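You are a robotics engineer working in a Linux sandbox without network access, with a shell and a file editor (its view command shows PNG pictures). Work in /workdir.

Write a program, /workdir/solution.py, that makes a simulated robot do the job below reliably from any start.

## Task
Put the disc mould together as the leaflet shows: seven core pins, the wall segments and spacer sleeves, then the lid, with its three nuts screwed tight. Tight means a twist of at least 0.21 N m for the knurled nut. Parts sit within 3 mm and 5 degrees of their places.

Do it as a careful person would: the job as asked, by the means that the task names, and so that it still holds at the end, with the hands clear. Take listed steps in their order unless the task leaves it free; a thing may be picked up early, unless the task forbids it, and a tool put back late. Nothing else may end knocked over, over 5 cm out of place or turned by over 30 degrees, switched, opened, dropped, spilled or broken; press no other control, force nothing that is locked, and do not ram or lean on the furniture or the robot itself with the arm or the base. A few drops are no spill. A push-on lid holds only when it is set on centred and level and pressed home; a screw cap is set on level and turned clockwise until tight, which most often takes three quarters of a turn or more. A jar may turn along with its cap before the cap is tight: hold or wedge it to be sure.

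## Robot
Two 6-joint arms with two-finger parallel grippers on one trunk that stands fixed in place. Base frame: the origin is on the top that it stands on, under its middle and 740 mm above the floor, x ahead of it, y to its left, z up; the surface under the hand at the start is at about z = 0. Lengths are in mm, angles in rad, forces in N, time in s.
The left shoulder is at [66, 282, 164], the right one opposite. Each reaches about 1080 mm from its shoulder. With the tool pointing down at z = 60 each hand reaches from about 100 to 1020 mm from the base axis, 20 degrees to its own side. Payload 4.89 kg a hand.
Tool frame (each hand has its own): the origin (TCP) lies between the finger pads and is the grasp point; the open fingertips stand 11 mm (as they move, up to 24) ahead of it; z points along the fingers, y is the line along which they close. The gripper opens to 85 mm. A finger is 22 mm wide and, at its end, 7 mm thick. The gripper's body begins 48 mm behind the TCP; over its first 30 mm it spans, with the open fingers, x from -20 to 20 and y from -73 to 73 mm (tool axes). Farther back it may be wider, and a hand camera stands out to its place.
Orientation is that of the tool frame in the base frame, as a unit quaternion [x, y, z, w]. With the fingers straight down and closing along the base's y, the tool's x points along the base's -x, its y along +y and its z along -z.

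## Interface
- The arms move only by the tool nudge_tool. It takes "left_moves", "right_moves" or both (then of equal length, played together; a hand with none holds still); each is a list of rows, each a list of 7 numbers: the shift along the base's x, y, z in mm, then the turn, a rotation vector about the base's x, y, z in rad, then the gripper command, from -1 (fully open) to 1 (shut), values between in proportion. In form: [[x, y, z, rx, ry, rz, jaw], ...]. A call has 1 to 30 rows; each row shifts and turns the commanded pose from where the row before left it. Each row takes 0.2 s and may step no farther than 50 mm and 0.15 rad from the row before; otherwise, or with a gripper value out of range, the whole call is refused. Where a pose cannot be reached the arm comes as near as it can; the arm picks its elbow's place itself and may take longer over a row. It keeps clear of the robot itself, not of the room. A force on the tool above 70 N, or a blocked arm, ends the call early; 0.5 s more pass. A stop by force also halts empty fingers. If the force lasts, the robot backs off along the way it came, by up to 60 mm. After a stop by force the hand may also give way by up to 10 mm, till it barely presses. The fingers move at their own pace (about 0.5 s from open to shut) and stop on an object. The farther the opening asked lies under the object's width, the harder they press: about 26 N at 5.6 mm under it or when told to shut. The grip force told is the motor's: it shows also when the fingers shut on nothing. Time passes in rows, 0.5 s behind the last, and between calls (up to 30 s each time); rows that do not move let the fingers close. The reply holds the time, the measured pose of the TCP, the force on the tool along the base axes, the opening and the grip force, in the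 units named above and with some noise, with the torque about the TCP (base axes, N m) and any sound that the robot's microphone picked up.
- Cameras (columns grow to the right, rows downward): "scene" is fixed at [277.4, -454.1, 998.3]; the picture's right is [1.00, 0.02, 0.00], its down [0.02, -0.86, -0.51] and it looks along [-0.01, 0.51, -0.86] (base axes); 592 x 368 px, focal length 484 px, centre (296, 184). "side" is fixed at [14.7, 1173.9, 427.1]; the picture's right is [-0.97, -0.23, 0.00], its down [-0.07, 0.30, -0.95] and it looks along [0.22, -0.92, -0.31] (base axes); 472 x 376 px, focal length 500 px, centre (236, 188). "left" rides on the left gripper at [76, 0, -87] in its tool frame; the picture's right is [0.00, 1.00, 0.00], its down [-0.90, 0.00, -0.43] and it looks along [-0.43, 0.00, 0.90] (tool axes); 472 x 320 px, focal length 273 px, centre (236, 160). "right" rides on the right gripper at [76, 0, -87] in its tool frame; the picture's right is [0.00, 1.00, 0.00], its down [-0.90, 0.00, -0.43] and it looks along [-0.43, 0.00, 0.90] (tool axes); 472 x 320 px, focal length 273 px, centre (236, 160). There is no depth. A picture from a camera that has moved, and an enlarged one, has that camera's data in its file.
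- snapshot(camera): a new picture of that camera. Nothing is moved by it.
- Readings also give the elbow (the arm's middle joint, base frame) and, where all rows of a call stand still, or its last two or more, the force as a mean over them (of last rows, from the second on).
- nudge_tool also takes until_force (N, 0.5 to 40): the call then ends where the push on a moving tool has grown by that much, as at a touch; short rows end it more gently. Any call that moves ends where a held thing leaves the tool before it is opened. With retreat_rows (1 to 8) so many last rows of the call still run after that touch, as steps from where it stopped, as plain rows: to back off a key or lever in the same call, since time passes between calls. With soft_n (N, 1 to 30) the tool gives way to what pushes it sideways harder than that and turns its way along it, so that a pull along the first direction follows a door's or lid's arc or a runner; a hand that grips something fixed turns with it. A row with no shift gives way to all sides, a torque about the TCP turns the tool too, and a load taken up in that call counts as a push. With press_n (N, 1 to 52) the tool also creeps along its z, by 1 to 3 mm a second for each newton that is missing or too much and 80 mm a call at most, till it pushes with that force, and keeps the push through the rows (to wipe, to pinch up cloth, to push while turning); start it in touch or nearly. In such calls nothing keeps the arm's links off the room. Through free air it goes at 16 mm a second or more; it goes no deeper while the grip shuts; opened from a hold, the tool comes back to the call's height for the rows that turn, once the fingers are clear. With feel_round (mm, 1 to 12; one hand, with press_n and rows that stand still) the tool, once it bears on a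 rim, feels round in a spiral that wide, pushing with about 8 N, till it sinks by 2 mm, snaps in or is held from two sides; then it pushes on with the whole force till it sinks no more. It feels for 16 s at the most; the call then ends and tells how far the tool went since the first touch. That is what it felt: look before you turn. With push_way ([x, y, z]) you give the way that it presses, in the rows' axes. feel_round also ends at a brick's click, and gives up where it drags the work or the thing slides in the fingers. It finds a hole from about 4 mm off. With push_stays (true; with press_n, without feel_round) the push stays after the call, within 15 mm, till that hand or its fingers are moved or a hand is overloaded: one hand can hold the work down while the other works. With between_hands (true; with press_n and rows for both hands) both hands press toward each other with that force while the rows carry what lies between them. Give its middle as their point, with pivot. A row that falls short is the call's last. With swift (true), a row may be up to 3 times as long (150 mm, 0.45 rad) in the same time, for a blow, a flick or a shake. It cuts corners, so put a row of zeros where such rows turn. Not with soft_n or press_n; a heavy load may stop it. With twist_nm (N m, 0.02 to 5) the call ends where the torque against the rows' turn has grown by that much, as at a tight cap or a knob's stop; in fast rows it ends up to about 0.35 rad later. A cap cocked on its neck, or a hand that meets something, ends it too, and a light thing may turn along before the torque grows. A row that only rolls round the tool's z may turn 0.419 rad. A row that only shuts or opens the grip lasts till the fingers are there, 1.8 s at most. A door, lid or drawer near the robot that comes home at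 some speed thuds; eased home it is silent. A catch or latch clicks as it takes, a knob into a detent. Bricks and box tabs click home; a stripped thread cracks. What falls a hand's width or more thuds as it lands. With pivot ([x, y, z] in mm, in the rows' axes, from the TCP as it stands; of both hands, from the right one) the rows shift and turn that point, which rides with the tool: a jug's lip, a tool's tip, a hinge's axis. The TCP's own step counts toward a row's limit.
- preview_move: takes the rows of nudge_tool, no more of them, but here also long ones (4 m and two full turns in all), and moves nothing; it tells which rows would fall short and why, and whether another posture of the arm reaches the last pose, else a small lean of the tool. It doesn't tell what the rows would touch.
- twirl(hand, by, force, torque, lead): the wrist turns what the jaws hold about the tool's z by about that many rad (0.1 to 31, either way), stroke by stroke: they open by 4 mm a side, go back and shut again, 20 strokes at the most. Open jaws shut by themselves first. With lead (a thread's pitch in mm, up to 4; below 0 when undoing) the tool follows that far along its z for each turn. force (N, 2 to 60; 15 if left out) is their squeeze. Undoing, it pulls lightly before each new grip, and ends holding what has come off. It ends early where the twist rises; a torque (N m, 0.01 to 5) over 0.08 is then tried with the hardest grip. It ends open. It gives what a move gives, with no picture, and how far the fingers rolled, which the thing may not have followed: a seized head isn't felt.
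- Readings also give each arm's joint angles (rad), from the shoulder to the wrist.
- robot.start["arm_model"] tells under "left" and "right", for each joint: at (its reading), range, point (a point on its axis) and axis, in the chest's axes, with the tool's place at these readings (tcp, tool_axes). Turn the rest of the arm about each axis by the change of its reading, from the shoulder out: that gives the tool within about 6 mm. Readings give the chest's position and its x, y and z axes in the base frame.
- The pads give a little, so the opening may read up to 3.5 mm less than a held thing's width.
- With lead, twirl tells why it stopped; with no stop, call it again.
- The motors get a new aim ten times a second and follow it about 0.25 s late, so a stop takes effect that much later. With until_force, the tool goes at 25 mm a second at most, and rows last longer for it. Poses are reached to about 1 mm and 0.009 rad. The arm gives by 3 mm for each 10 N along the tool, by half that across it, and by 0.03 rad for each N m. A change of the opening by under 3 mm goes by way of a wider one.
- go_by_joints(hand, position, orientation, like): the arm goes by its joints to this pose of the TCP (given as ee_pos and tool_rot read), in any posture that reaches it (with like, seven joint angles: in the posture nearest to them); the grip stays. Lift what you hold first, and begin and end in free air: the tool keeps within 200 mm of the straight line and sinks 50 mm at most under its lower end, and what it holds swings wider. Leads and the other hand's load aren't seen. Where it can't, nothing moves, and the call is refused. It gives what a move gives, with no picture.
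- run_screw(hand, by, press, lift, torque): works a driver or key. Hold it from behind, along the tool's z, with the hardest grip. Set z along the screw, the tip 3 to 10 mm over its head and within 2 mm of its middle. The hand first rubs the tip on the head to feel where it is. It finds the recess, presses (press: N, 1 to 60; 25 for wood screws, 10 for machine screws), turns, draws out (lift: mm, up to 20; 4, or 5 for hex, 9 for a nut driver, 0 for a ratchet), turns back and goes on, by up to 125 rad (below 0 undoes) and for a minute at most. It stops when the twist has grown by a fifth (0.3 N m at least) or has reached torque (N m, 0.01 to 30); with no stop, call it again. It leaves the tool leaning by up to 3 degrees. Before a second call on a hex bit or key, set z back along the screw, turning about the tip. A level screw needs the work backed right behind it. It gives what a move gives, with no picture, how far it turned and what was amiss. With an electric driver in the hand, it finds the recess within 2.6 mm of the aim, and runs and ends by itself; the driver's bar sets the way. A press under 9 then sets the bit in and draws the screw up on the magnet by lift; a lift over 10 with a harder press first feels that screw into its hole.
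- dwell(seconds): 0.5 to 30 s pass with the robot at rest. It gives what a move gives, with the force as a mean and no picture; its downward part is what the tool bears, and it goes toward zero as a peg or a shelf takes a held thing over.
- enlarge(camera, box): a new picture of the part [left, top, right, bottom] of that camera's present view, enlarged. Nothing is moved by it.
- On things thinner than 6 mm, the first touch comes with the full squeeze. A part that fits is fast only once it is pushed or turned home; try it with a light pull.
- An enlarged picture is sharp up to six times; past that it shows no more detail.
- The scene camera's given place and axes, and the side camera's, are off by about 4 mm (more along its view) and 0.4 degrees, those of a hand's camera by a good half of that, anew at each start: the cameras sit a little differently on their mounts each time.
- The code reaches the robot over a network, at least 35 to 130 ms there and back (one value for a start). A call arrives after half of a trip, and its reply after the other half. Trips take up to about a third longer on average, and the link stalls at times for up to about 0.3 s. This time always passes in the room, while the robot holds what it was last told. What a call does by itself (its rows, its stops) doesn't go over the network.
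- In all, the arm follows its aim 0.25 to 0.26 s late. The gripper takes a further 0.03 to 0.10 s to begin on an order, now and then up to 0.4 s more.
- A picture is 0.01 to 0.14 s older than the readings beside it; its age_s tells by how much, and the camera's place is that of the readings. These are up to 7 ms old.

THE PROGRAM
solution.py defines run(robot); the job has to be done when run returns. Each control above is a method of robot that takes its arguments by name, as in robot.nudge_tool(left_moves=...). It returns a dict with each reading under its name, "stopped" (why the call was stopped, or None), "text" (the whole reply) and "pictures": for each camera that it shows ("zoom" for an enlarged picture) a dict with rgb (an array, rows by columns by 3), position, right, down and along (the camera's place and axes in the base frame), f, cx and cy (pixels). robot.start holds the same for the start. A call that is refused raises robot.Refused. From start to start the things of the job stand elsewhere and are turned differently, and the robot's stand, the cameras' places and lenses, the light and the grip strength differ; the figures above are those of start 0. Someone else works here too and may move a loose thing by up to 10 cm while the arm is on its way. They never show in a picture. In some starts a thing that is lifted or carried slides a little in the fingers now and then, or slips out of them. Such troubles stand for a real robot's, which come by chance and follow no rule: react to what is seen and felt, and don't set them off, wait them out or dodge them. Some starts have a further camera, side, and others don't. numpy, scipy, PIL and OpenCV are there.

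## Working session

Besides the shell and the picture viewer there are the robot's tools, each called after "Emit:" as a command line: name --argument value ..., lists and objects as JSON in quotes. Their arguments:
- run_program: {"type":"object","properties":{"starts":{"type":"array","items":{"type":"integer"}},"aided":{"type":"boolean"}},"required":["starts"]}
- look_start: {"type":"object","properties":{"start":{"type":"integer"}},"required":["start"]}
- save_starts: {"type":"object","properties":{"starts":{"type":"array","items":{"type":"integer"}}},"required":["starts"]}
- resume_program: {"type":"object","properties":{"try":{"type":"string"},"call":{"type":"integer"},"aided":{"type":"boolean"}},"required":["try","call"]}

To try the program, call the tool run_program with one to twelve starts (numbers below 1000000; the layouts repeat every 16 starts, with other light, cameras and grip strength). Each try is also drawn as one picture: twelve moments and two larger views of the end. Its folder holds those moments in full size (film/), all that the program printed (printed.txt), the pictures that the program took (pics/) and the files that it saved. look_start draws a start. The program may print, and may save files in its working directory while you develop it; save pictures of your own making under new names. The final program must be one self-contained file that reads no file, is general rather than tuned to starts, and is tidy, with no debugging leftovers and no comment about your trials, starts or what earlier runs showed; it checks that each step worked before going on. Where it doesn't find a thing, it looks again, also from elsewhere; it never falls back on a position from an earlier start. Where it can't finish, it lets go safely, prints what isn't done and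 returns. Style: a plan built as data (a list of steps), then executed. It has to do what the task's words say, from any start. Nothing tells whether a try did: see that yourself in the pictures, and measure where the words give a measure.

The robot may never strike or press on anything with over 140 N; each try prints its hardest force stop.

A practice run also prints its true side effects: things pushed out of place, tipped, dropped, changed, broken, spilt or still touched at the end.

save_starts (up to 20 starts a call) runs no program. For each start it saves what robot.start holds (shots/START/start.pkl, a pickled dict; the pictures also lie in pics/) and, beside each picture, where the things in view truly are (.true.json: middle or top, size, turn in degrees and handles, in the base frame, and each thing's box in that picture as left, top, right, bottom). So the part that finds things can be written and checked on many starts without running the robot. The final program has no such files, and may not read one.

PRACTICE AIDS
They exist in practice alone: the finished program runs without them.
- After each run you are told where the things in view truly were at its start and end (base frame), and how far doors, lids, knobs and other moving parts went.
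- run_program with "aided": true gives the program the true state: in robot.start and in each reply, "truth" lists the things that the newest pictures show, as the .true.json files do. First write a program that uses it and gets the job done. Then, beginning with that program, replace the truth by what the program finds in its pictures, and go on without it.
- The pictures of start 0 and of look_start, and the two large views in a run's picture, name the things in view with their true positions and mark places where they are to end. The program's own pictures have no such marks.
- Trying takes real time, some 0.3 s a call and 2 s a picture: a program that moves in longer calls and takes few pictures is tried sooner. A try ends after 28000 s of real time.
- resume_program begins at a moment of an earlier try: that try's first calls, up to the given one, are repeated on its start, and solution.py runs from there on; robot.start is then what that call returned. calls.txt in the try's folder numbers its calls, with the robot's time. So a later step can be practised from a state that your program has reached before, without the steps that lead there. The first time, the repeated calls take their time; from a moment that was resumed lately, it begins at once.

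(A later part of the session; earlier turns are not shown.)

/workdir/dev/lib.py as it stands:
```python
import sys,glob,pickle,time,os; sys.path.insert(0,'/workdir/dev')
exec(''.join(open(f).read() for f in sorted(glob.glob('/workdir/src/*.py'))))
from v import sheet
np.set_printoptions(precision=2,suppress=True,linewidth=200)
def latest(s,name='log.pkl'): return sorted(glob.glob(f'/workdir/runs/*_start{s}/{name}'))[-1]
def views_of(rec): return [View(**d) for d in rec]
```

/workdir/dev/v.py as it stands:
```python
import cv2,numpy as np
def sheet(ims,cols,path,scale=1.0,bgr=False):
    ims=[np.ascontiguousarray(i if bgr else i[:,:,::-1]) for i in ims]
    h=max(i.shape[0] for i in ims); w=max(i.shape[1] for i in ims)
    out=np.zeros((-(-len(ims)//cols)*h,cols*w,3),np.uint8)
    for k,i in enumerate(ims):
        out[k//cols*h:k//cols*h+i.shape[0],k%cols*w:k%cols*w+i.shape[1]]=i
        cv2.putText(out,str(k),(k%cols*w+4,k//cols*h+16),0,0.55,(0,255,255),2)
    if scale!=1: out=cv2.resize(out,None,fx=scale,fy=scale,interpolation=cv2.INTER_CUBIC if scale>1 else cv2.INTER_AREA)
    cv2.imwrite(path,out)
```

Emit:
run_program --starts '[0,1,2,3,5,7,9,10,11,12,14,15]' --aided true

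```text
start 0: the program ran to its end; ended at 79 s after 29 calls; force stops 0; side effects: none; picture: runs/010_start0/film.png
truly, at the start (base frame, mm): core pin middle [255.0, 14.0, 32.0], turned 90.0 degrees; core pin middle [255.0, -24.0, 32.0], turned 90.0 degrees; core pin middle [255.0, -62.0, 32.0], turned 90.0 degrees; core pin middle [255.0, -100.0, 32.0], turned 90.0 degrees; core pin middle [255.0, -138.0, 32.0], turned 90.0 degrees; core pin middle [255.0, -176.0, 32.0], turned 90.0 degrees; core pin middle [255.0, -214.0, 32.0], turned 90.0 degrees; wall segment middle [380.0, -49.0, 18.0], turned 139.0 degrees; spacer sleeve middle [193.0, -12.0, 18.0], turned 31.0 degrees; wall segment middle [108.0, -125.0, 18.0], turned 63.0 degrees; spacer sleeve middle [401.0, -186.0, 18.0], turned -110.0 degrees; wall segment middle [555.0, -137.0, 18.0], turned 136.0 degrees; spacer sleeve middle [519.0, 103.0, 18.0], turned -46.0 degrees; mould lid middle [409.0, 453.0, 19.0], turned 92.0 degrees; knurled nut middle [233.0, 99.0, 8.0], turned 102.0 degrees; knurled nut middle [214.0, 301.0, 8.0], turned -180.0 degrees
truly, at the end (base frame, mm): core pin middle [255.0, 14.0, 32.0], turned 90.0 degrees; core pin middle [255.0, -24.0, 32.0], turned 90.0 degrees; core pin middle [255.0, -62.0, 32.0], turned 90.0 degrees; core pin middle [255.0, -100.0, 32.0], turned 90.0 degrees; core pin middle [255.0, -138.0, 32.0], turned 90.0 degrees; core pin middle [255.0, -176.0, 32.0], turned 90.0 degrees; core pin middle [255.0, -214.0, 32.0], turned 90.0 degrees; wall segment middle [380.0, -49.0, 18.0], turned 139.0 degrees; spacer sleeve middle [193.0, -12.0, 18.0], turned 31.0 degrees; wall segment middle [108.0, -125.0, 18.0], turned 63.0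 degrees; spacer sleeve middle [401.0, -186.0, 18.0], turned -110.0 degrees; wall segment middle [555.0, -137.0, 18.0], turned 136.0 degrees; spacer sleeve middle [519.0, 103.0, 18.0], turned -46.0 degrees; mould lid middle [409.0, 453.0, 19.0], turned 92.0 degrees; knurled nut middle [233.0, 99.0, 8.0], turned 102.0 degrees; knurled nut middle [214.0, 301.0, 8.0], turned -180.0 degrees

start 1: the program ran to its end; ended at 75 s after 28 calls; force stops 0; side effects: none; picture: runs/010_start1/film.png
truly, at the start (base frame, mm): core pin middle [205.0, -236.0, 32.0], turned 90.0 degrees; core pin middle [205.0, -274.0, 32.0], turned 90.0 degrees; core pin middle [205.0, -312.0, 32.0], turned 90.0 degrees; core pin middle [205.0, -350.0, 32.0], turned 90.0 degrees; core pin middle [205.0, -388.0, 32.0], turned 90.0 degrees; core pin middle [205.0, -426.0, 32.0], turned 90.0 degrees; core pin middle [205.0, -464.0, 32.0], turned 90.0 degrees; wall segment middle [-10.0, -184.0, 18.0], turned -60.0 degrees; spacer sleeve middle [263.0, -220.0, 18.0], turned -7.0 degrees; wall segment middle [371.0, -349.0, 18.0], turned 138.0 degrees; spacer sleeve middle [289.0, -523.0, 18.0], turned -176.0 degrees; wall segment middle [557.0, -386.0, 18.0], turned -42.0 degrees; spacer sleeve middle [265.0, -277.0, 18.0], turned -128.0 degrees; mould lid middle [380.0, 172.0, 19.0], turned 87.0 degrees; knurled nut middle [111.0, -65.0, 8.0], turned -23.0 degrees; knurled nut middle [72.0, 141.0, 8.0], turned 75.0 degrees
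truly, at the end (base frame, mm): core pin middle [205.0, -236.0, 32.0], turned 90.0 degrees; core pin middle [205.0, -274.0, 32.0], turned 90.0 degrees; core pin middle [205.0, -312.0, 32.0], turned 90.0 degrees; core pin middle [205.0, -350.0, 32.0], turned 90.0 degrees; core pin middle [205.0, -388.0, 32.0], turned 90.0 degrees; core pin middle [205.0, -426.0, 32.0], turned 90.0 degrees; core pin middle [205.0, -464.0, 32.0], turned 90.0 degrees; wall segment middle [-10.0, -184.0, 18.0], turned -60.0 degrees; spacer sleeve middle [263.0, -220.0, 18.0], turned -7.0 degrees; wall segment middle [371.0, -349.0, 18.0], turned 138.0 degrees; spacer sleeve middle [289.0, -523.0, 18.0], turned -176.0 degrees; wall segment middle [557.0, -386.0, 18.0], turned -42.0 degrees; spacer sleeve middle [265.0, -277.0, 18.0], turned -128.0 degrees; mould lid middle [380.0, 172.0, 19.0], turned 87.0 degrees; knurled nut middle [111.0, -65.0, 8.0], turned -23.0 degrees; knurled nut middle [72.0, 141.0, 8.0], turned 75.0 degrees

start 2: the program ran to its end; ended at 78 s after 29 calls; force stops 0; side effects: none; picture: runs/010_start2/film.png
truly, at the start (base frame, mm): core pin middle [255.0, -86.0, 32.0], turned 90.0 degrees; core pin middle [255.0, -124.0, 32.0], turned 90.0 degrees; core pin middle [255.0, -162.0, 32.0], turned 90.0 degrees; core pin middle [255.0, -200.0, 32.0], turned 90.0 degrees; core pin middle [255.0, -238.0, 32.0], turned 90.0 degrees; core pin middle [255.0, -276.0, 32.0], turned 90.0 degrees; core pin middle [255.0, -314.0, 32.0], turned 90.0 degrees; wall segment middle [121.0, -109.0, 18.0], turned 56.0 degrees; spacer sleeve middle [237.0, -403.0, 18.0], turned 46.0 degrees; wall segment middle [382.0, -390.0, 18.0], turned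 -11.0 degrees; spacer sleeve middle [644.0, -287.0, 18.0], turned 143.0 degrees; wall segment middle [366.0, -205.0, 18.0], turned -60.0 degrees; spacer sleeve middle [310.0, -55.0, 18.0], turned 33.0 degrees; mould lid middle [460.0, 481.0, 19.0], turned 51.0 degrees; knurled nut middle [195.0, 39.0, 8.0], turned -68.0 degrees; knurled nut middle [385.0, 291.0, 8.0], turned -72.0 degrees
truly, at the end (base frame, mm): core pin middle [255.0, -86.0, 32.0], turned 90.0 degrees; core pin middle [255.0, -124.0, 32.0], turned 90.0 degrees; core pin middle [255.0, -162.0, 32.0], turned 90.0 degrees; core pin middle [255.0, -200.0, 32.0], turned 90.0 degrees; core pin middle [255.0, -238.0, 32.0], turned 90.0 degrees; core pin middle [255.0, -276.0, 32.0], turned 90.0 degrees; core pin middle [255.0, -314.0, 32.0], turned 90.0 degrees; wall segment middle [121.0, -109.0, 18.0], turned 56.0 degrees; spacer sleeve middle [237.0, -403.0, 18.0], turned 46.0 degrees; wall segment middle [382.0, -390.0, 18.0], turned -11.0 degrees; spacer sleeve middle [644.0, -287.0, 18.0], turned 143.0 degrees; wall segment middle [366.0, -205.0, 18.0], turned -60.0 degrees; spacer sleeve middle [310.0, -55.0, 18.0], turned 33.0 degrees; mould lid middle [460.0, 481.0, 19.0], turned 51.0 degrees; knurled nut middle [195.0, 39.0, 8.0], turned -68.0 degrees; knurled nut middle [385.0, 291.0, 8.0], turned -72.0 degrees

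start 3: the program ran to its end; ended at 76 s after 28 calls; force stops 0; side effects: none; picture: runs/010_start3/film.png
truly, at the start (base frame, mm): core pin middle [205.0, -186.0, 32.0], turned 90.0 degrees; core pin middle [205.0, -224.0, 32.0], turned 90.0 degrees; core pin middle [205.0, -262.0, 32.0], turned 90.0 degrees; wall segment middle [24.0, -205.0, 18.0], turned -92.0 degrees; spacer sleeve middle [283.0, -152.0, 18.0], turned -87.0 degrees; wall segment middle [526.0, -498.0, 18.0], turned -48.0 degrees; spacer sleeve middle [285.0, -283.0, 18.0], turned -48.0 degrees; wall segment middle [410.0, -304.0, 18.0], turned 17.0 degrees; spacer sleeve middle [169.0, -318.0, 18.0], turned 103.0 degrees; mould lid middle [265.0, 384.0, 19.0], turned 90.0 degrees; knurled nut middle [156.0, 131.0, 8.0], turned -8.0 degrees; knurled nut middle [302.0, 178.0, 8.0], turned 39.0 degrees; knurled nut middle [83.0, 115.0, 8.0], turned 174.0 degrees; leaflet middle [581.0, -1.0, 133.0], turned -91.0 degrees
truly, at the end (base frame, mm): core pin middle [205.0, -186.0, 32.0], turned 90.0 degrees; core pin middle [205.0, -224.0, 32.0], turned 90.0 degrees; core pin middle [205.0, -262.0, 32.0], turned 90.0 degrees; core pin middle [205.0, -300.0, 32.0], turned 90.0 degrees; core pin middle [205.0, -338.0, 32.0], turned 90.0 degrees; core pin middle [205.0, -376.0, 32.0], turned 90.0 degrees; core pin middle [205.0, -414.0, 32.0], turned 90.0 degrees; wall segment middle [24.0, -205.0, 18.0], turned -92.0 degrees; spacer sleeve middle [283.0, -152.0, 18.0], turned -87.0 degrees; wall segment middle [526.0, -498.0, 18.0], turned -48.0 degrees; spacer sleeve middle [285.0, -283.0, 18.0], turned -48.0 degrees; wall segment middle [410.0, -304.0, 18.0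], turned 17.0 degrees; spacer sleeve middle [169.0, -318.0, 18.0], turned 103.0 degrees; mould lid middle [265.0, 384.0, 19.0], turned 90.0 degrees; knurled nut middle [156.0, 131.0, 8.0], turned -8.0 degrees; knurled nut middle [302.0, 178.0, 8.0], turned 39.0 degrees

start 5: the program ran to its end; ended at 74 s after 28 calls; force stops 0; side effects: none; picture: runs/010_start5/film.png
truly, at the start (base frame, mm): core pin middle [255.0, -186.0, 32.0], turned 90.0 degrees; core pin middle [255.0, -224.0, 32.0], turned 90.0 degrees; core pin middle [255.0, -262.0, 32.0], turned 90.0 degrees; core pin middle [255.0, -300.0, 32.0], turned 90.0 degrees; core pin middle [255.0, -338.0, 32.0], turned 90.0 degrees; core pin middle [255.0, -376.0, 32.0], turned 90.0 degrees; core pin middle [255.0, -414.0, 32.0], turned 90.0 degrees; wall segment middle [363.0, -346.0, 18.0], turned -83.0 degrees; spacer sleeve middle [181.0, -374.0, 18.0], turned -30.0 degrees; wall segment middle [105.0, -175.0, 18.0], turned 63.0 degrees; spacer sleeve middle [452.0, -407.0, 18.0], turned 77.0 degrees; wall segment middle [373.0, -181.0, 18.0], turned 147.0 degrees; spacer sleeve middle [487.0, -145.0, 18.0], turned -124.0 degrees; mould lid middle [301.0, 398.0, 19.0], turned 33.0 degrees; knurled nut middle [156.0, 208.0, 8.0], turned -70.0 degrees; knurled nut middle [336.0, 205.0, 8.0], turned 139.0 degrees
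truly, at the end (base frame, mm): core pin middle [255.0, -186.0, 32.0], turned 90.0 degrees; core pin middle [255.0, -224.0, 32.0], turned 90.0 degrees; core pin middle [255.0, -262.0, 32.0], turned 90.0 degrees; core pin middle [255.0, -300.0, 32.0], turned 90.0 degrees; core pin middle [255.0, -338.0, 32.0], turned 90.0 degrees; core pin middle [255.0, -376.0, 32.0], turned 90.0 degrees; core pin middle [255.0, -414.0, 32.0], turned 90.0 degrees; wall segment middle [363.0, -346.0, 18.0], turned -83.0 degrees; spacer sleeve middle [181.0, -374.0, 18.0], turned -30.0 degrees; wall segment middle [105.0, -175.0, 18.0], turned 63.0 degrees; spacer sleeve middle [452.0, -407.0, 18.0], turned 77.0 degrees; wall segment middle [373.0, -181.0, 18.0], turned 147.0 degrees; spacer sleeve middle [487.0, -145.0, 18.0], turned -124.0 degrees; mould lid middle [301.0, 398.0, 19.0], turned 33.0 degrees; knurled nut middle [156.0, 208.0, 8.0], turned -70.0 degrees; knurled nut middle [336.0, 205.0, 8.0], turned 139.0 degrees

start 7: the program ran to its end; ended at 76 s after 28 calls; force stops 0; side effects: none; picture: runs/010_start7/film.png
truly, at the start (base frame, mm): core pin middle [255.0, -86.0, 32.0], turned 90.0 degrees; core pin middle [255.0, -124.0, 32.0], turned 90.0 degrees; core pin middle [255.0, -162.0, 32.0], turned 90.0 degrees; core pin middle [255.0, -200.0, 32.0], turned 90.0 degrees; core pin middle [255.0, -238.0, 32.0], turned 90.0 degrees; core pin middle [255.0, -276.0, 32.0], turned 90.0 degrees; core pin middle [255.0, -314.0, 32.0], turned 90.0 degrees; wall segment middle [371.0, -377.0, 18.0], turned -37.0 degrees; spacer sleeve middle [320.0, -152.0, 18.0], turned -81.0 degrees; wall segment middle [403.0, -182.0, 18.0], turned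 -90.0 degrees; spacer sleeve middle [579.0, -188.0, 18.0], turned -35.0 degrees; wall segment middle [486.0, -155.0, 18.0], turned -87.0 degrees; spacer sleeve middle [57.0, -140.0, 18.0], turned -29.0 degrees; mould lid middle [441.0, 469.0, 19.0], turned 164.0 degrees; knurled nut middle [107.0, 183.0, 8.0], turned -125.0 degrees; knurled nut middle [250.0, 208.0, 8.0], turned 153.0 degrees
truly, at the end (base frame, mm): core pin middle [255.0, -86.0, 32.0], turned 90.0 degrees; core pin middle [255.0, -124.0, 32.0], turned 90.0 degrees; core pin middle [255.0, -162.0, 32.0], turned 90.0 degrees; core pin middle [255.0, -200.0, 32.0], turned 90.0 degrees; core pin middle [255.0, -238.0, 32.0], turned 90.0 degrees; core pin middle [255.0, -276.0, 32.0], turned 90.0 degrees; core pin middle [255.0, -314.0, 32.0], turned 90.0 degrees; wall segment middle [371.0, -377.0, 18.0], turned -37.0 degrees; spacer sleeve middle [320.0, -152.0, 18.0], turned -81.0 degrees; wall segment middle [403.0, -182.0, 18.0], turned -90.0 degrees; spacer sleeve middle [579.0, -188.0, 18.0], turned -35.0 degrees; wall segment middle [486.0, -155.0, 18.0], turned -87.0 degrees; spacer sleeve middle [57.0, -140.0, 18.0], turned -29.0 degrees; mould lid middle [441.0, 469.0, 19.0], turned 164.0 degrees; knurled nut middle [107.0, 183.0, 8.0], turned -125.0 degrees; knurled nut middle [250.0, 208.0, 8.0], turned 153.0 degrees

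start 9: the program ran to its end; ended at 75 s after 28 calls; force stops 0; side effects: none; picture: runs/010_start9/film.png
truly, at the start (base frame, mm): core pin middle [255.0, -386.0, 32.0], turned 90.0 degrees; core pin middle [255.0, -424.0, 32.0], turned 90.0 degrees; core pin middle [255.0, -462.0, 32.0], turned 90.0 degrees; core pin middle [255.0, -500.0, 32.0], turned 90.0 degrees; core pin middle [255.0, -538.0, 32.0], turned 90.0 degrees; core pin middle [255.0, -576.0, 32.0], turned 90.0 degrees; core pin middle [255.0, -614.0, 32.0], turned 90.0 degrees; wall segment middle [214.0, -147.0, 18.0], turned -105.0 degrees; spacer sleeve middle [47.0, -587.0, 18.0], turned 34.0 degrees; wall segment middle [392.0, -456.0, 18.0], turned 87.0 degrees; spacer sleeve middle [468.0, -646.0, 18.0], turned -126.0 degrees; wall segment middle [637.0, -490.0, 18.0], turned 11.0 degrees; spacer sleeve middle [469.0, -536.0, 18.0], turned -139.0 degrees; mould lid middle [409.0, 118.0, 19.0], turned -105.0 degrees; knurled nut middle [184.0, -393.0, 8.0], turned -117.0 degrees; knurled nut middle [214.0, 154.0, 8.0], turned -25.0 degrees
truly, at the end (base frame, mm): core pin middle [255.0, -386.0, 32.0], turned 90.0 degrees; core pin middle [255.0, -424.0, 32.0], turned 90.0 degrees; core pin middle [255.0, -462.0, 32.0], turned 90.0 degrees; core pin middle [255.0, -500.0, 32.0], turned 90.0 degrees; core pin middle [255.0, -538.0, 32.0], turned 90.0 degrees; core pin middle [255.0, -576.0, 32.0], turned 90.0 degrees; core pin middle [255.0, -614.0, 32.0], turned 90.0 degrees; wall segment middle [214.0, -147.0, 18.0], turned -105.0 degrees; spacer sleeve middle [47.0, -587.0, 18.0], turned 34.0 degrees; wall segment middle [392.0, -456.0, 18.0],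 turned 87.0 degrees; spacer sleeve middle [468.0, -646.0, 18.0], turned -126.0 degrees; wall segment middle [637.0, -490.0, 18.0], turned 11.0 degrees; spacer sleeve middle [469.0, -536.0, 18.0], turned -139.0 degrees; mould lid middle [409.0, 118.0, 19.0], turned -105.0 degrees; knurled nut middle [184.0, -393.0, 8.0], turned -117.0 degrees; knurled nut middle [214.0, 154.0, 8.0], turned -25.0 degrees

start 10: the program ran to its end; ended at 75 s after 28 calls; force stops 0; side effects: none; picture: runs/010_start10/film.png
truly, at the start (base frame, mm): core pin middle [255.0, -186.0, 32.0], turned 90.0 degrees; core pin middle [255.0, -224.0, 32.0], turned 90.0 degrees; core pin middle [255.0, -262.0, 32.0], turned 90.0 degrees; core pin middle [255.0, -300.0, 32.0], turned 90.0 degrees; core pin middle [255.0, -338.0, 32.0], turned 90.0 degrees; core pin middle [255.0, -376.0, 32.0], turned 90.0 degrees; core pin middle [255.0, -414.0, 32.0], turned 90.0 degrees; wall segment middle [361.0, -470.0, 18.0], turned -26.0 degrees; spacer sleeve middle [185.0, -339.0, 18.0], turned -116.0 degrees; wall segment middle [464.0, -211.0, 18.0], turned -72.0 degrees; spacer sleeve middle [195.0, -413.0, 18.0], turned 16.0 degrees; wall segment middle [550.0, -478.0, 18.0], turned 153.0 degrees; spacer sleeve middle [371.0, -261.0, 18.0], turned 93.0 degrees; mould lid middle [382.0, 332.0, 19.0], turned 16.0 degrees; knurled nut middle [113.0, 113.0, 8.0], turned -51.0 degrees; knurled nut middle [65.0, 200.0, 8.0], turned -56.0 degrees
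truly, at the end (base frame, mm): core pin middle [255.0, -186.0, 32.0], turned 90.0 degrees; core pin middle [255.0, -224.0, 32.0], turned 90.0 degrees; core pin middle [255.0, -262.0, 32.0], turned 90.0 degrees; core pin middle [255.0, -300.0, 32.0], turned 90.0 degrees; core pin middle [255.0, -338.0, 32.0], turned 90.0 degrees; core pin middle [255.0, -376.0, 32.0], turned 90.0 degrees; core pin middle [255.0, -414.0, 32.0], turned 90.0 degrees; wall segment middle [361.0, -470.0, 18.0], turned -26.0 degrees; spacer sleeve middle [185.0, -339.0, 18.0], turned -116.0 degrees; wall segment middle [464.0, -211.0, 18.0], turned -72.0 degrees; spacer sleeve middle [195.0, -413.0, 18.0], turned 16.0 degrees; wall segment middle [550.0, -478.0, 18.0], turned 153.0 degrees; spacer sleeve middle [371.0, -261.0, 18.0], turned 93.0 degrees; mould lid middle [382.0, 332.0, 19.0], turned 16.0 degrees; knurled nut middle [113.0, 113.0, 8.0], turned -51.0 degrees; knurled nut middle [65.0, 200.0, 8.0], turned -56.0 degrees

start 11: the program ran to its end; ended at 74 s after 28 calls; force stops 0; side effects: none; picture: runs/010_start11/film.png
truly, at the start (base frame, mm): core pin middle [255.0, -286.0, 32.0], turned 90.0 degrees; core pin middle [255.0, -324.0, 32.0], turned 90.0 degrees; core pin middle [255.0, -362.0, 32.0], turned 90.0 degrees; core pin middle [255.0, -400.0, 32.0], turned 90.0 degrees; wall segment middle [92.0, -175.0, 18.0], turned 97.0 degrees; spacer sleeve middle [407.0, -584.0, 18.0], turned -135.0 degrees; wall segment middle [406.0, -371.0, 18.0], turned -91.0 degrees; spacer sleeve middle [344.0, -443.0, 18.0], turned -117.0 degrees; wall segment middle [524.0, -372.0, 18.0], turned -83.0 degrees; spacer sleeve middle [349.0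, -558.0, 18.0], turned -170.0 degrees; mould lid middle [325.0, 202.0, 19.0], turned 91.0 degrees; knurled nut middle [301.0, 47.0, 8.0], turned -98.0 degrees; knurled nut middle [119.0, 23.0, 8.0], turned -27.0 degrees; knurled nut middle [148.0, -41.0, 8.0], turned 160.0 degrees; leaflet middle [614.0, 3.0, 133.0], turned -79.0 degrees
truly, at the end (base frame, mm): core pin middle [255.0, -286.0, 32.0], turned 90.0 degrees; core pin middle [255.0, -324.0, 32.0], turned 90.0 degrees; core pin middle [255.0, -362.0, 32.0], turned 90.0 degrees; core pin middle [255.0, -400.0, 32.0], turned 90.0 degrees; core pin middle [255.0, -438.0, 32.0], turned 90.0 degrees; core pin middle [255.0, -476.0, 32.0], turned 90.0 degrees; core pin middle [255.0, -514.0, 32.0], turned 90.0 degrees; wall segment middle [92.0, -175.0, 18.0], turned 97.0 degrees; spacer sleeve middle [407.0, -584.0, 18.0], turned -135.0 degrees; wall segment middle [406.0, -371.0, 18.0], turned -91.0 degrees; spacer sleeve middle [344.0, -443.0, 18.0], turned -117.0 degrees; wall segment middle [524.0, -372.0, 18.0], turned -83.0 degrees; spacer sleeve middle [349.0, -558.0, 18.0], turned -170.0 degrees; mould lid middle [325.0, 202.0, 19.0], turned 91.0 degrees; knurled nut middle [301.0, 47.0, 8.0], turned -98.0 degrees; knurled nut middle [119.0, 23.0, 8.0], turned -27.0 degrees

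start 12: the program ran to its end; ended at 79 s after 29 calls; force stops 0; side effects: none; picture: runs/010_start12/film.png
truly, at the start (base frame, mm): core pin middle [255.0, -36.0, 32.0], turned 90.0 degrees; core pin middle [255.0, -74.0, 32.0], turned 90.0 degrees; core pin middle [255.0, -112.0, 32.0], turned 90.0 degrees; core pin middle [255.0, -150.0, 32.0], turned 90.0 degrees; core pin middle [255.0, -188.0, 32.0], turned 90.0 degrees; core pin middle [255.0, -226.0, 32.0], turned 90.0 degrees; core pin middle [255.0, -264.0, 32.0], turned 90.0 degrees; wall segment middle [290.0, 11.0, 18.0], turned -2.0 degrees; spacer sleeve middle [570.0, -138.0, 18.0], turned 77.0 degrees; wall segment middle [347.0, -131.0, 18.0], turned -90.0 degrees; spacer sleeve middle [456.0, -53.0, 18.0], turned -54.0 degrees; wall segment middle [385.0, -411.0, 18.0], turned 60.0 degrees; spacer sleeve middle [516.0, -258.0, 18.0], turned 26.0 degrees; mould lid middle [450.0, 533.0, 19.0], turned -20.0 degrees; knurled nut middle [236.0, 270.0, 8.0], turned -47.0 degrees; knurled nut middle [183.0, 176.0, 8.0], turned 160.0 degrees
truly, at the end (base frame, mm): core pin middle [255.0, -36.0, 32.0], turned 90.0 degrees; core pin middle [255.0, -74.0, 32.0], turned 90.0 degrees; core pin middle [255.0, -112.0, 32.0], turned 90.0 degrees; core pin middle [255.0, -150.0, 32.0], turned 90.0 degrees; core pin middle [255.0, -188.0, 32.0], turned 90.0 degrees; core pin middle [255.0, -226.0, 32.0], turned 90.0 degrees; core pin middle [255.0, -264.0, 32.0], turned 90.0 degrees; wall segment middle [290.0, 11.0, 18.0], turned -2.0 degrees; spacer sleeve middle [570.0, -138.0, 18.0], turned 77.0 degrees; wall segment middle [347.0, -131.0, 18.0], turned -90.0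 degrees; spacer sleeve middle [456.0, -53.0, 18.0], turned -54.0 degrees; wall segment middle [385.0, -411.0, 18.0], turned 60.0 degrees; spacer sleeve middle [516.0, -258.0, 18.0], turned 26.0 degrees; mould lid middle [450.0, 533.0, 19.0], turned -20.0 degrees; knurled nut middle [236.0, 270.0, 8.0], turned -47.0 degrees; knurled nut middle [183.0, 176.0, 8.0], turned 160.0 degrees

start 14: the program ran to its end; ended at 77 s after 29 calls; force stops 0; side effects: none; picture: runs/010_start14/film.png
truly, at the start (base frame, mm): core pin middle [255.0, -36.0, 32.0], turned 90.0 degrees; core pin middle [255.0, -74.0, 32.0], turned 90.0 degrees; core pin middle [255.0, -112.0, 32.0], turned 90.0 degrees; core pin middle [255.0, -150.0, 32.0], turned 90.0 degrees; core pin middle [255.0, -188.0, 32.0], turned 90.0 degrees; core pin middle [255.0, -226.0, 32.0], turned 90.0 degrees; core pin middle [255.0, -264.0, 32.0], turned 90.0 degrees; wall segment middle [340.0, -82.0, 18.0], turned -89.0 degrees; spacer sleeve middle [69.0, 61.0, 18.0], turned 97.0 degrees; wall segment middle [523.0, -161.0, 18.0], turned -169.0 degrees; spacer sleeve middle [183.0, -191.0, 18.0], turned 83.0 degrees; wall segment middle [365.0, -377.0, 18.0], turned 150.0 degrees; spacer sleeve middle [627.0, -264.0, 18.0], turned 67.0 degrees; mould lid middle [396.0, 442.0, 19.0], turned -80.0 degrees; knurled nut middle [221.0, 505.0, 8.0], turned 29.0 degrees; knurled nut middle [129.0, 200.0, 8.0], turned -129.0 degrees
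truly, at the end (base frame, mm): core pin middle [255.0, -36.0, 32.0], turned 90.0 degrees; core pin middle [255.0, -74.0, 32.0], turned 90.0 degrees; core pin middle [255.0, -112.0, 32.0], turned 90.0 degrees; core pin middle [255.0, -150.0, 32.0], turned 90.0 degrees; core pin middle [255.0, -188.0, 32.0], turned 90.0 degrees; core pin middle [255.0, -226.0, 32.0], turned 90.0 degrees; core pin middle [255.0, -264.0, 32.0], turned 90.0 degrees; wall segment middle [340.0, -82.0, 18.0], turned -89.0 degrees; spacer sleeve middle [69.0, 61.0, 18.0], turned 97.0 degrees; wall segment middle [523.0, -161.0, 18.0], turned -169.0 degrees; spacer sleeve middle [183.0, -191.0, 18.0], turned 83.0 degrees; wall segment middle [365.0, -377.0, 18.0], turned 150.0 degrees; spacer sleeve middle [627.0, -264.0, 18.0], turned 67.0 degrees; mould lid middle [396.0, 442.0, 19.0], turned -80.0 degrees; knurled nut middle [221.0, 505.0, 8.0], turned 29.0 degrees; knurled nut middle [129.0, 200.0, 8.0], turned -129.0 degrees

start 15: the program ran to its end; ended at 75 s after 28 calls; force stops 0; side effects: none; picture: runs/010_start15/film.png
truly, at the start (base frame, mm): core pin middle [255.0, -186.0, 32.0], turned 90.0 degrees; core pin middle [255.0, -224.0, 32.0], turned 90.0 degrees; core pin middle [255.0, -262.0, 32.0], turned 90.0 degrees; core pin middle [255.0, -300.0, 32.0], turned 90.0 degrees; core pin middle [255.0, -338.0, 32.0], turned 90.0 degrees; core pin middle [255.0, -376.0, 32.0], turned 90.0 degrees; core pin middle [255.0, -414.0, 32.0], turned 90.0 degrees; wall segment middle [392.0, -288.0, 18.0], turned -92.0 degrees; spacer sleeve middle [490.0, -283.0, 18.0], turned 106.0 degrees; wall segment middle [105.0, -123.0, 18.0], turned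 -69.0 degrees; spacer sleeve middle [177.0, -258.0, 18.0], turned 38.0 degrees; wall segment middle [568.0, -352.0, 18.0], turned 103.0 degrees; spacer sleeve middle [347.0, -437.0, 18.0], turned -54.0 degrees; mould lid middle [472.0, 403.0, 19.0], turned 177.0 degrees; knurled nut middle [439.0, 198.0, 8.0], turned 52.0 degrees; knurled nut middle [183.0, 128.0, 8.0], turned -151.0 degrees
truly, at the end (base frame, mm): core pin middle [255.0, -186.0, 32.0], turned 90.0 degrees; core pin middle [255.0, -224.0, 32.0], turned 90.0 degrees; core pin middle [255.0, -262.0, 32.0], turned 90.0 degrees; core pin middle [255.0, -300.0, 32.0], turned 90.0 degrees; core pin middle [255.0, -338.0, 32.0], turned 90.0 degrees; core pin middle [255.0, -376.0, 32.0], turned 90.0 degrees; core pin middle [255.0, -414.0, 32.0], turned 90.0 degrees; wall segment middle [392.0, -288.0, 18.0], turned -92.0 degrees; spacer sleeve middle [490.0, -283.0, 18.0], turned 106.0 degrees; wall segment middle [105.0, -123.0, 18.0], turned -69.0 degrees; spacer sleeve middle [177.0, -258.0, 18.0], turned 38.0 degrees; wall segment middle [568.0, -352.0, 18.0], turned 103.0 degrees; spacer sleeve middle [347.0, -437.0, 18.0], turned -54.0 degrees; mould lid middle [472.0, 403.0, 19.0], turned 177.0 degrees; knurled nut middle [439.0, 198.0, 8.0], turned 52.0 degrees; knurled nut middle [183.0, 128.0, 8.0], turned -151.0 degrees
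```

```bash
cd /workdir
cat > dev/a3.py <<'E'
from lib import *
R=pickle.load(open('runs/010_start12/log.pkl','rb')); R2=pickle.load(open('runs/010_start9/log.pkl','rb'))
sheet([r['view']['picture']['rgb'] for r in R[:6]+R2[6:]+R2[:2]],4,'dev/a.png')
E
python dev/a3.py
```

```text
(no output)
```

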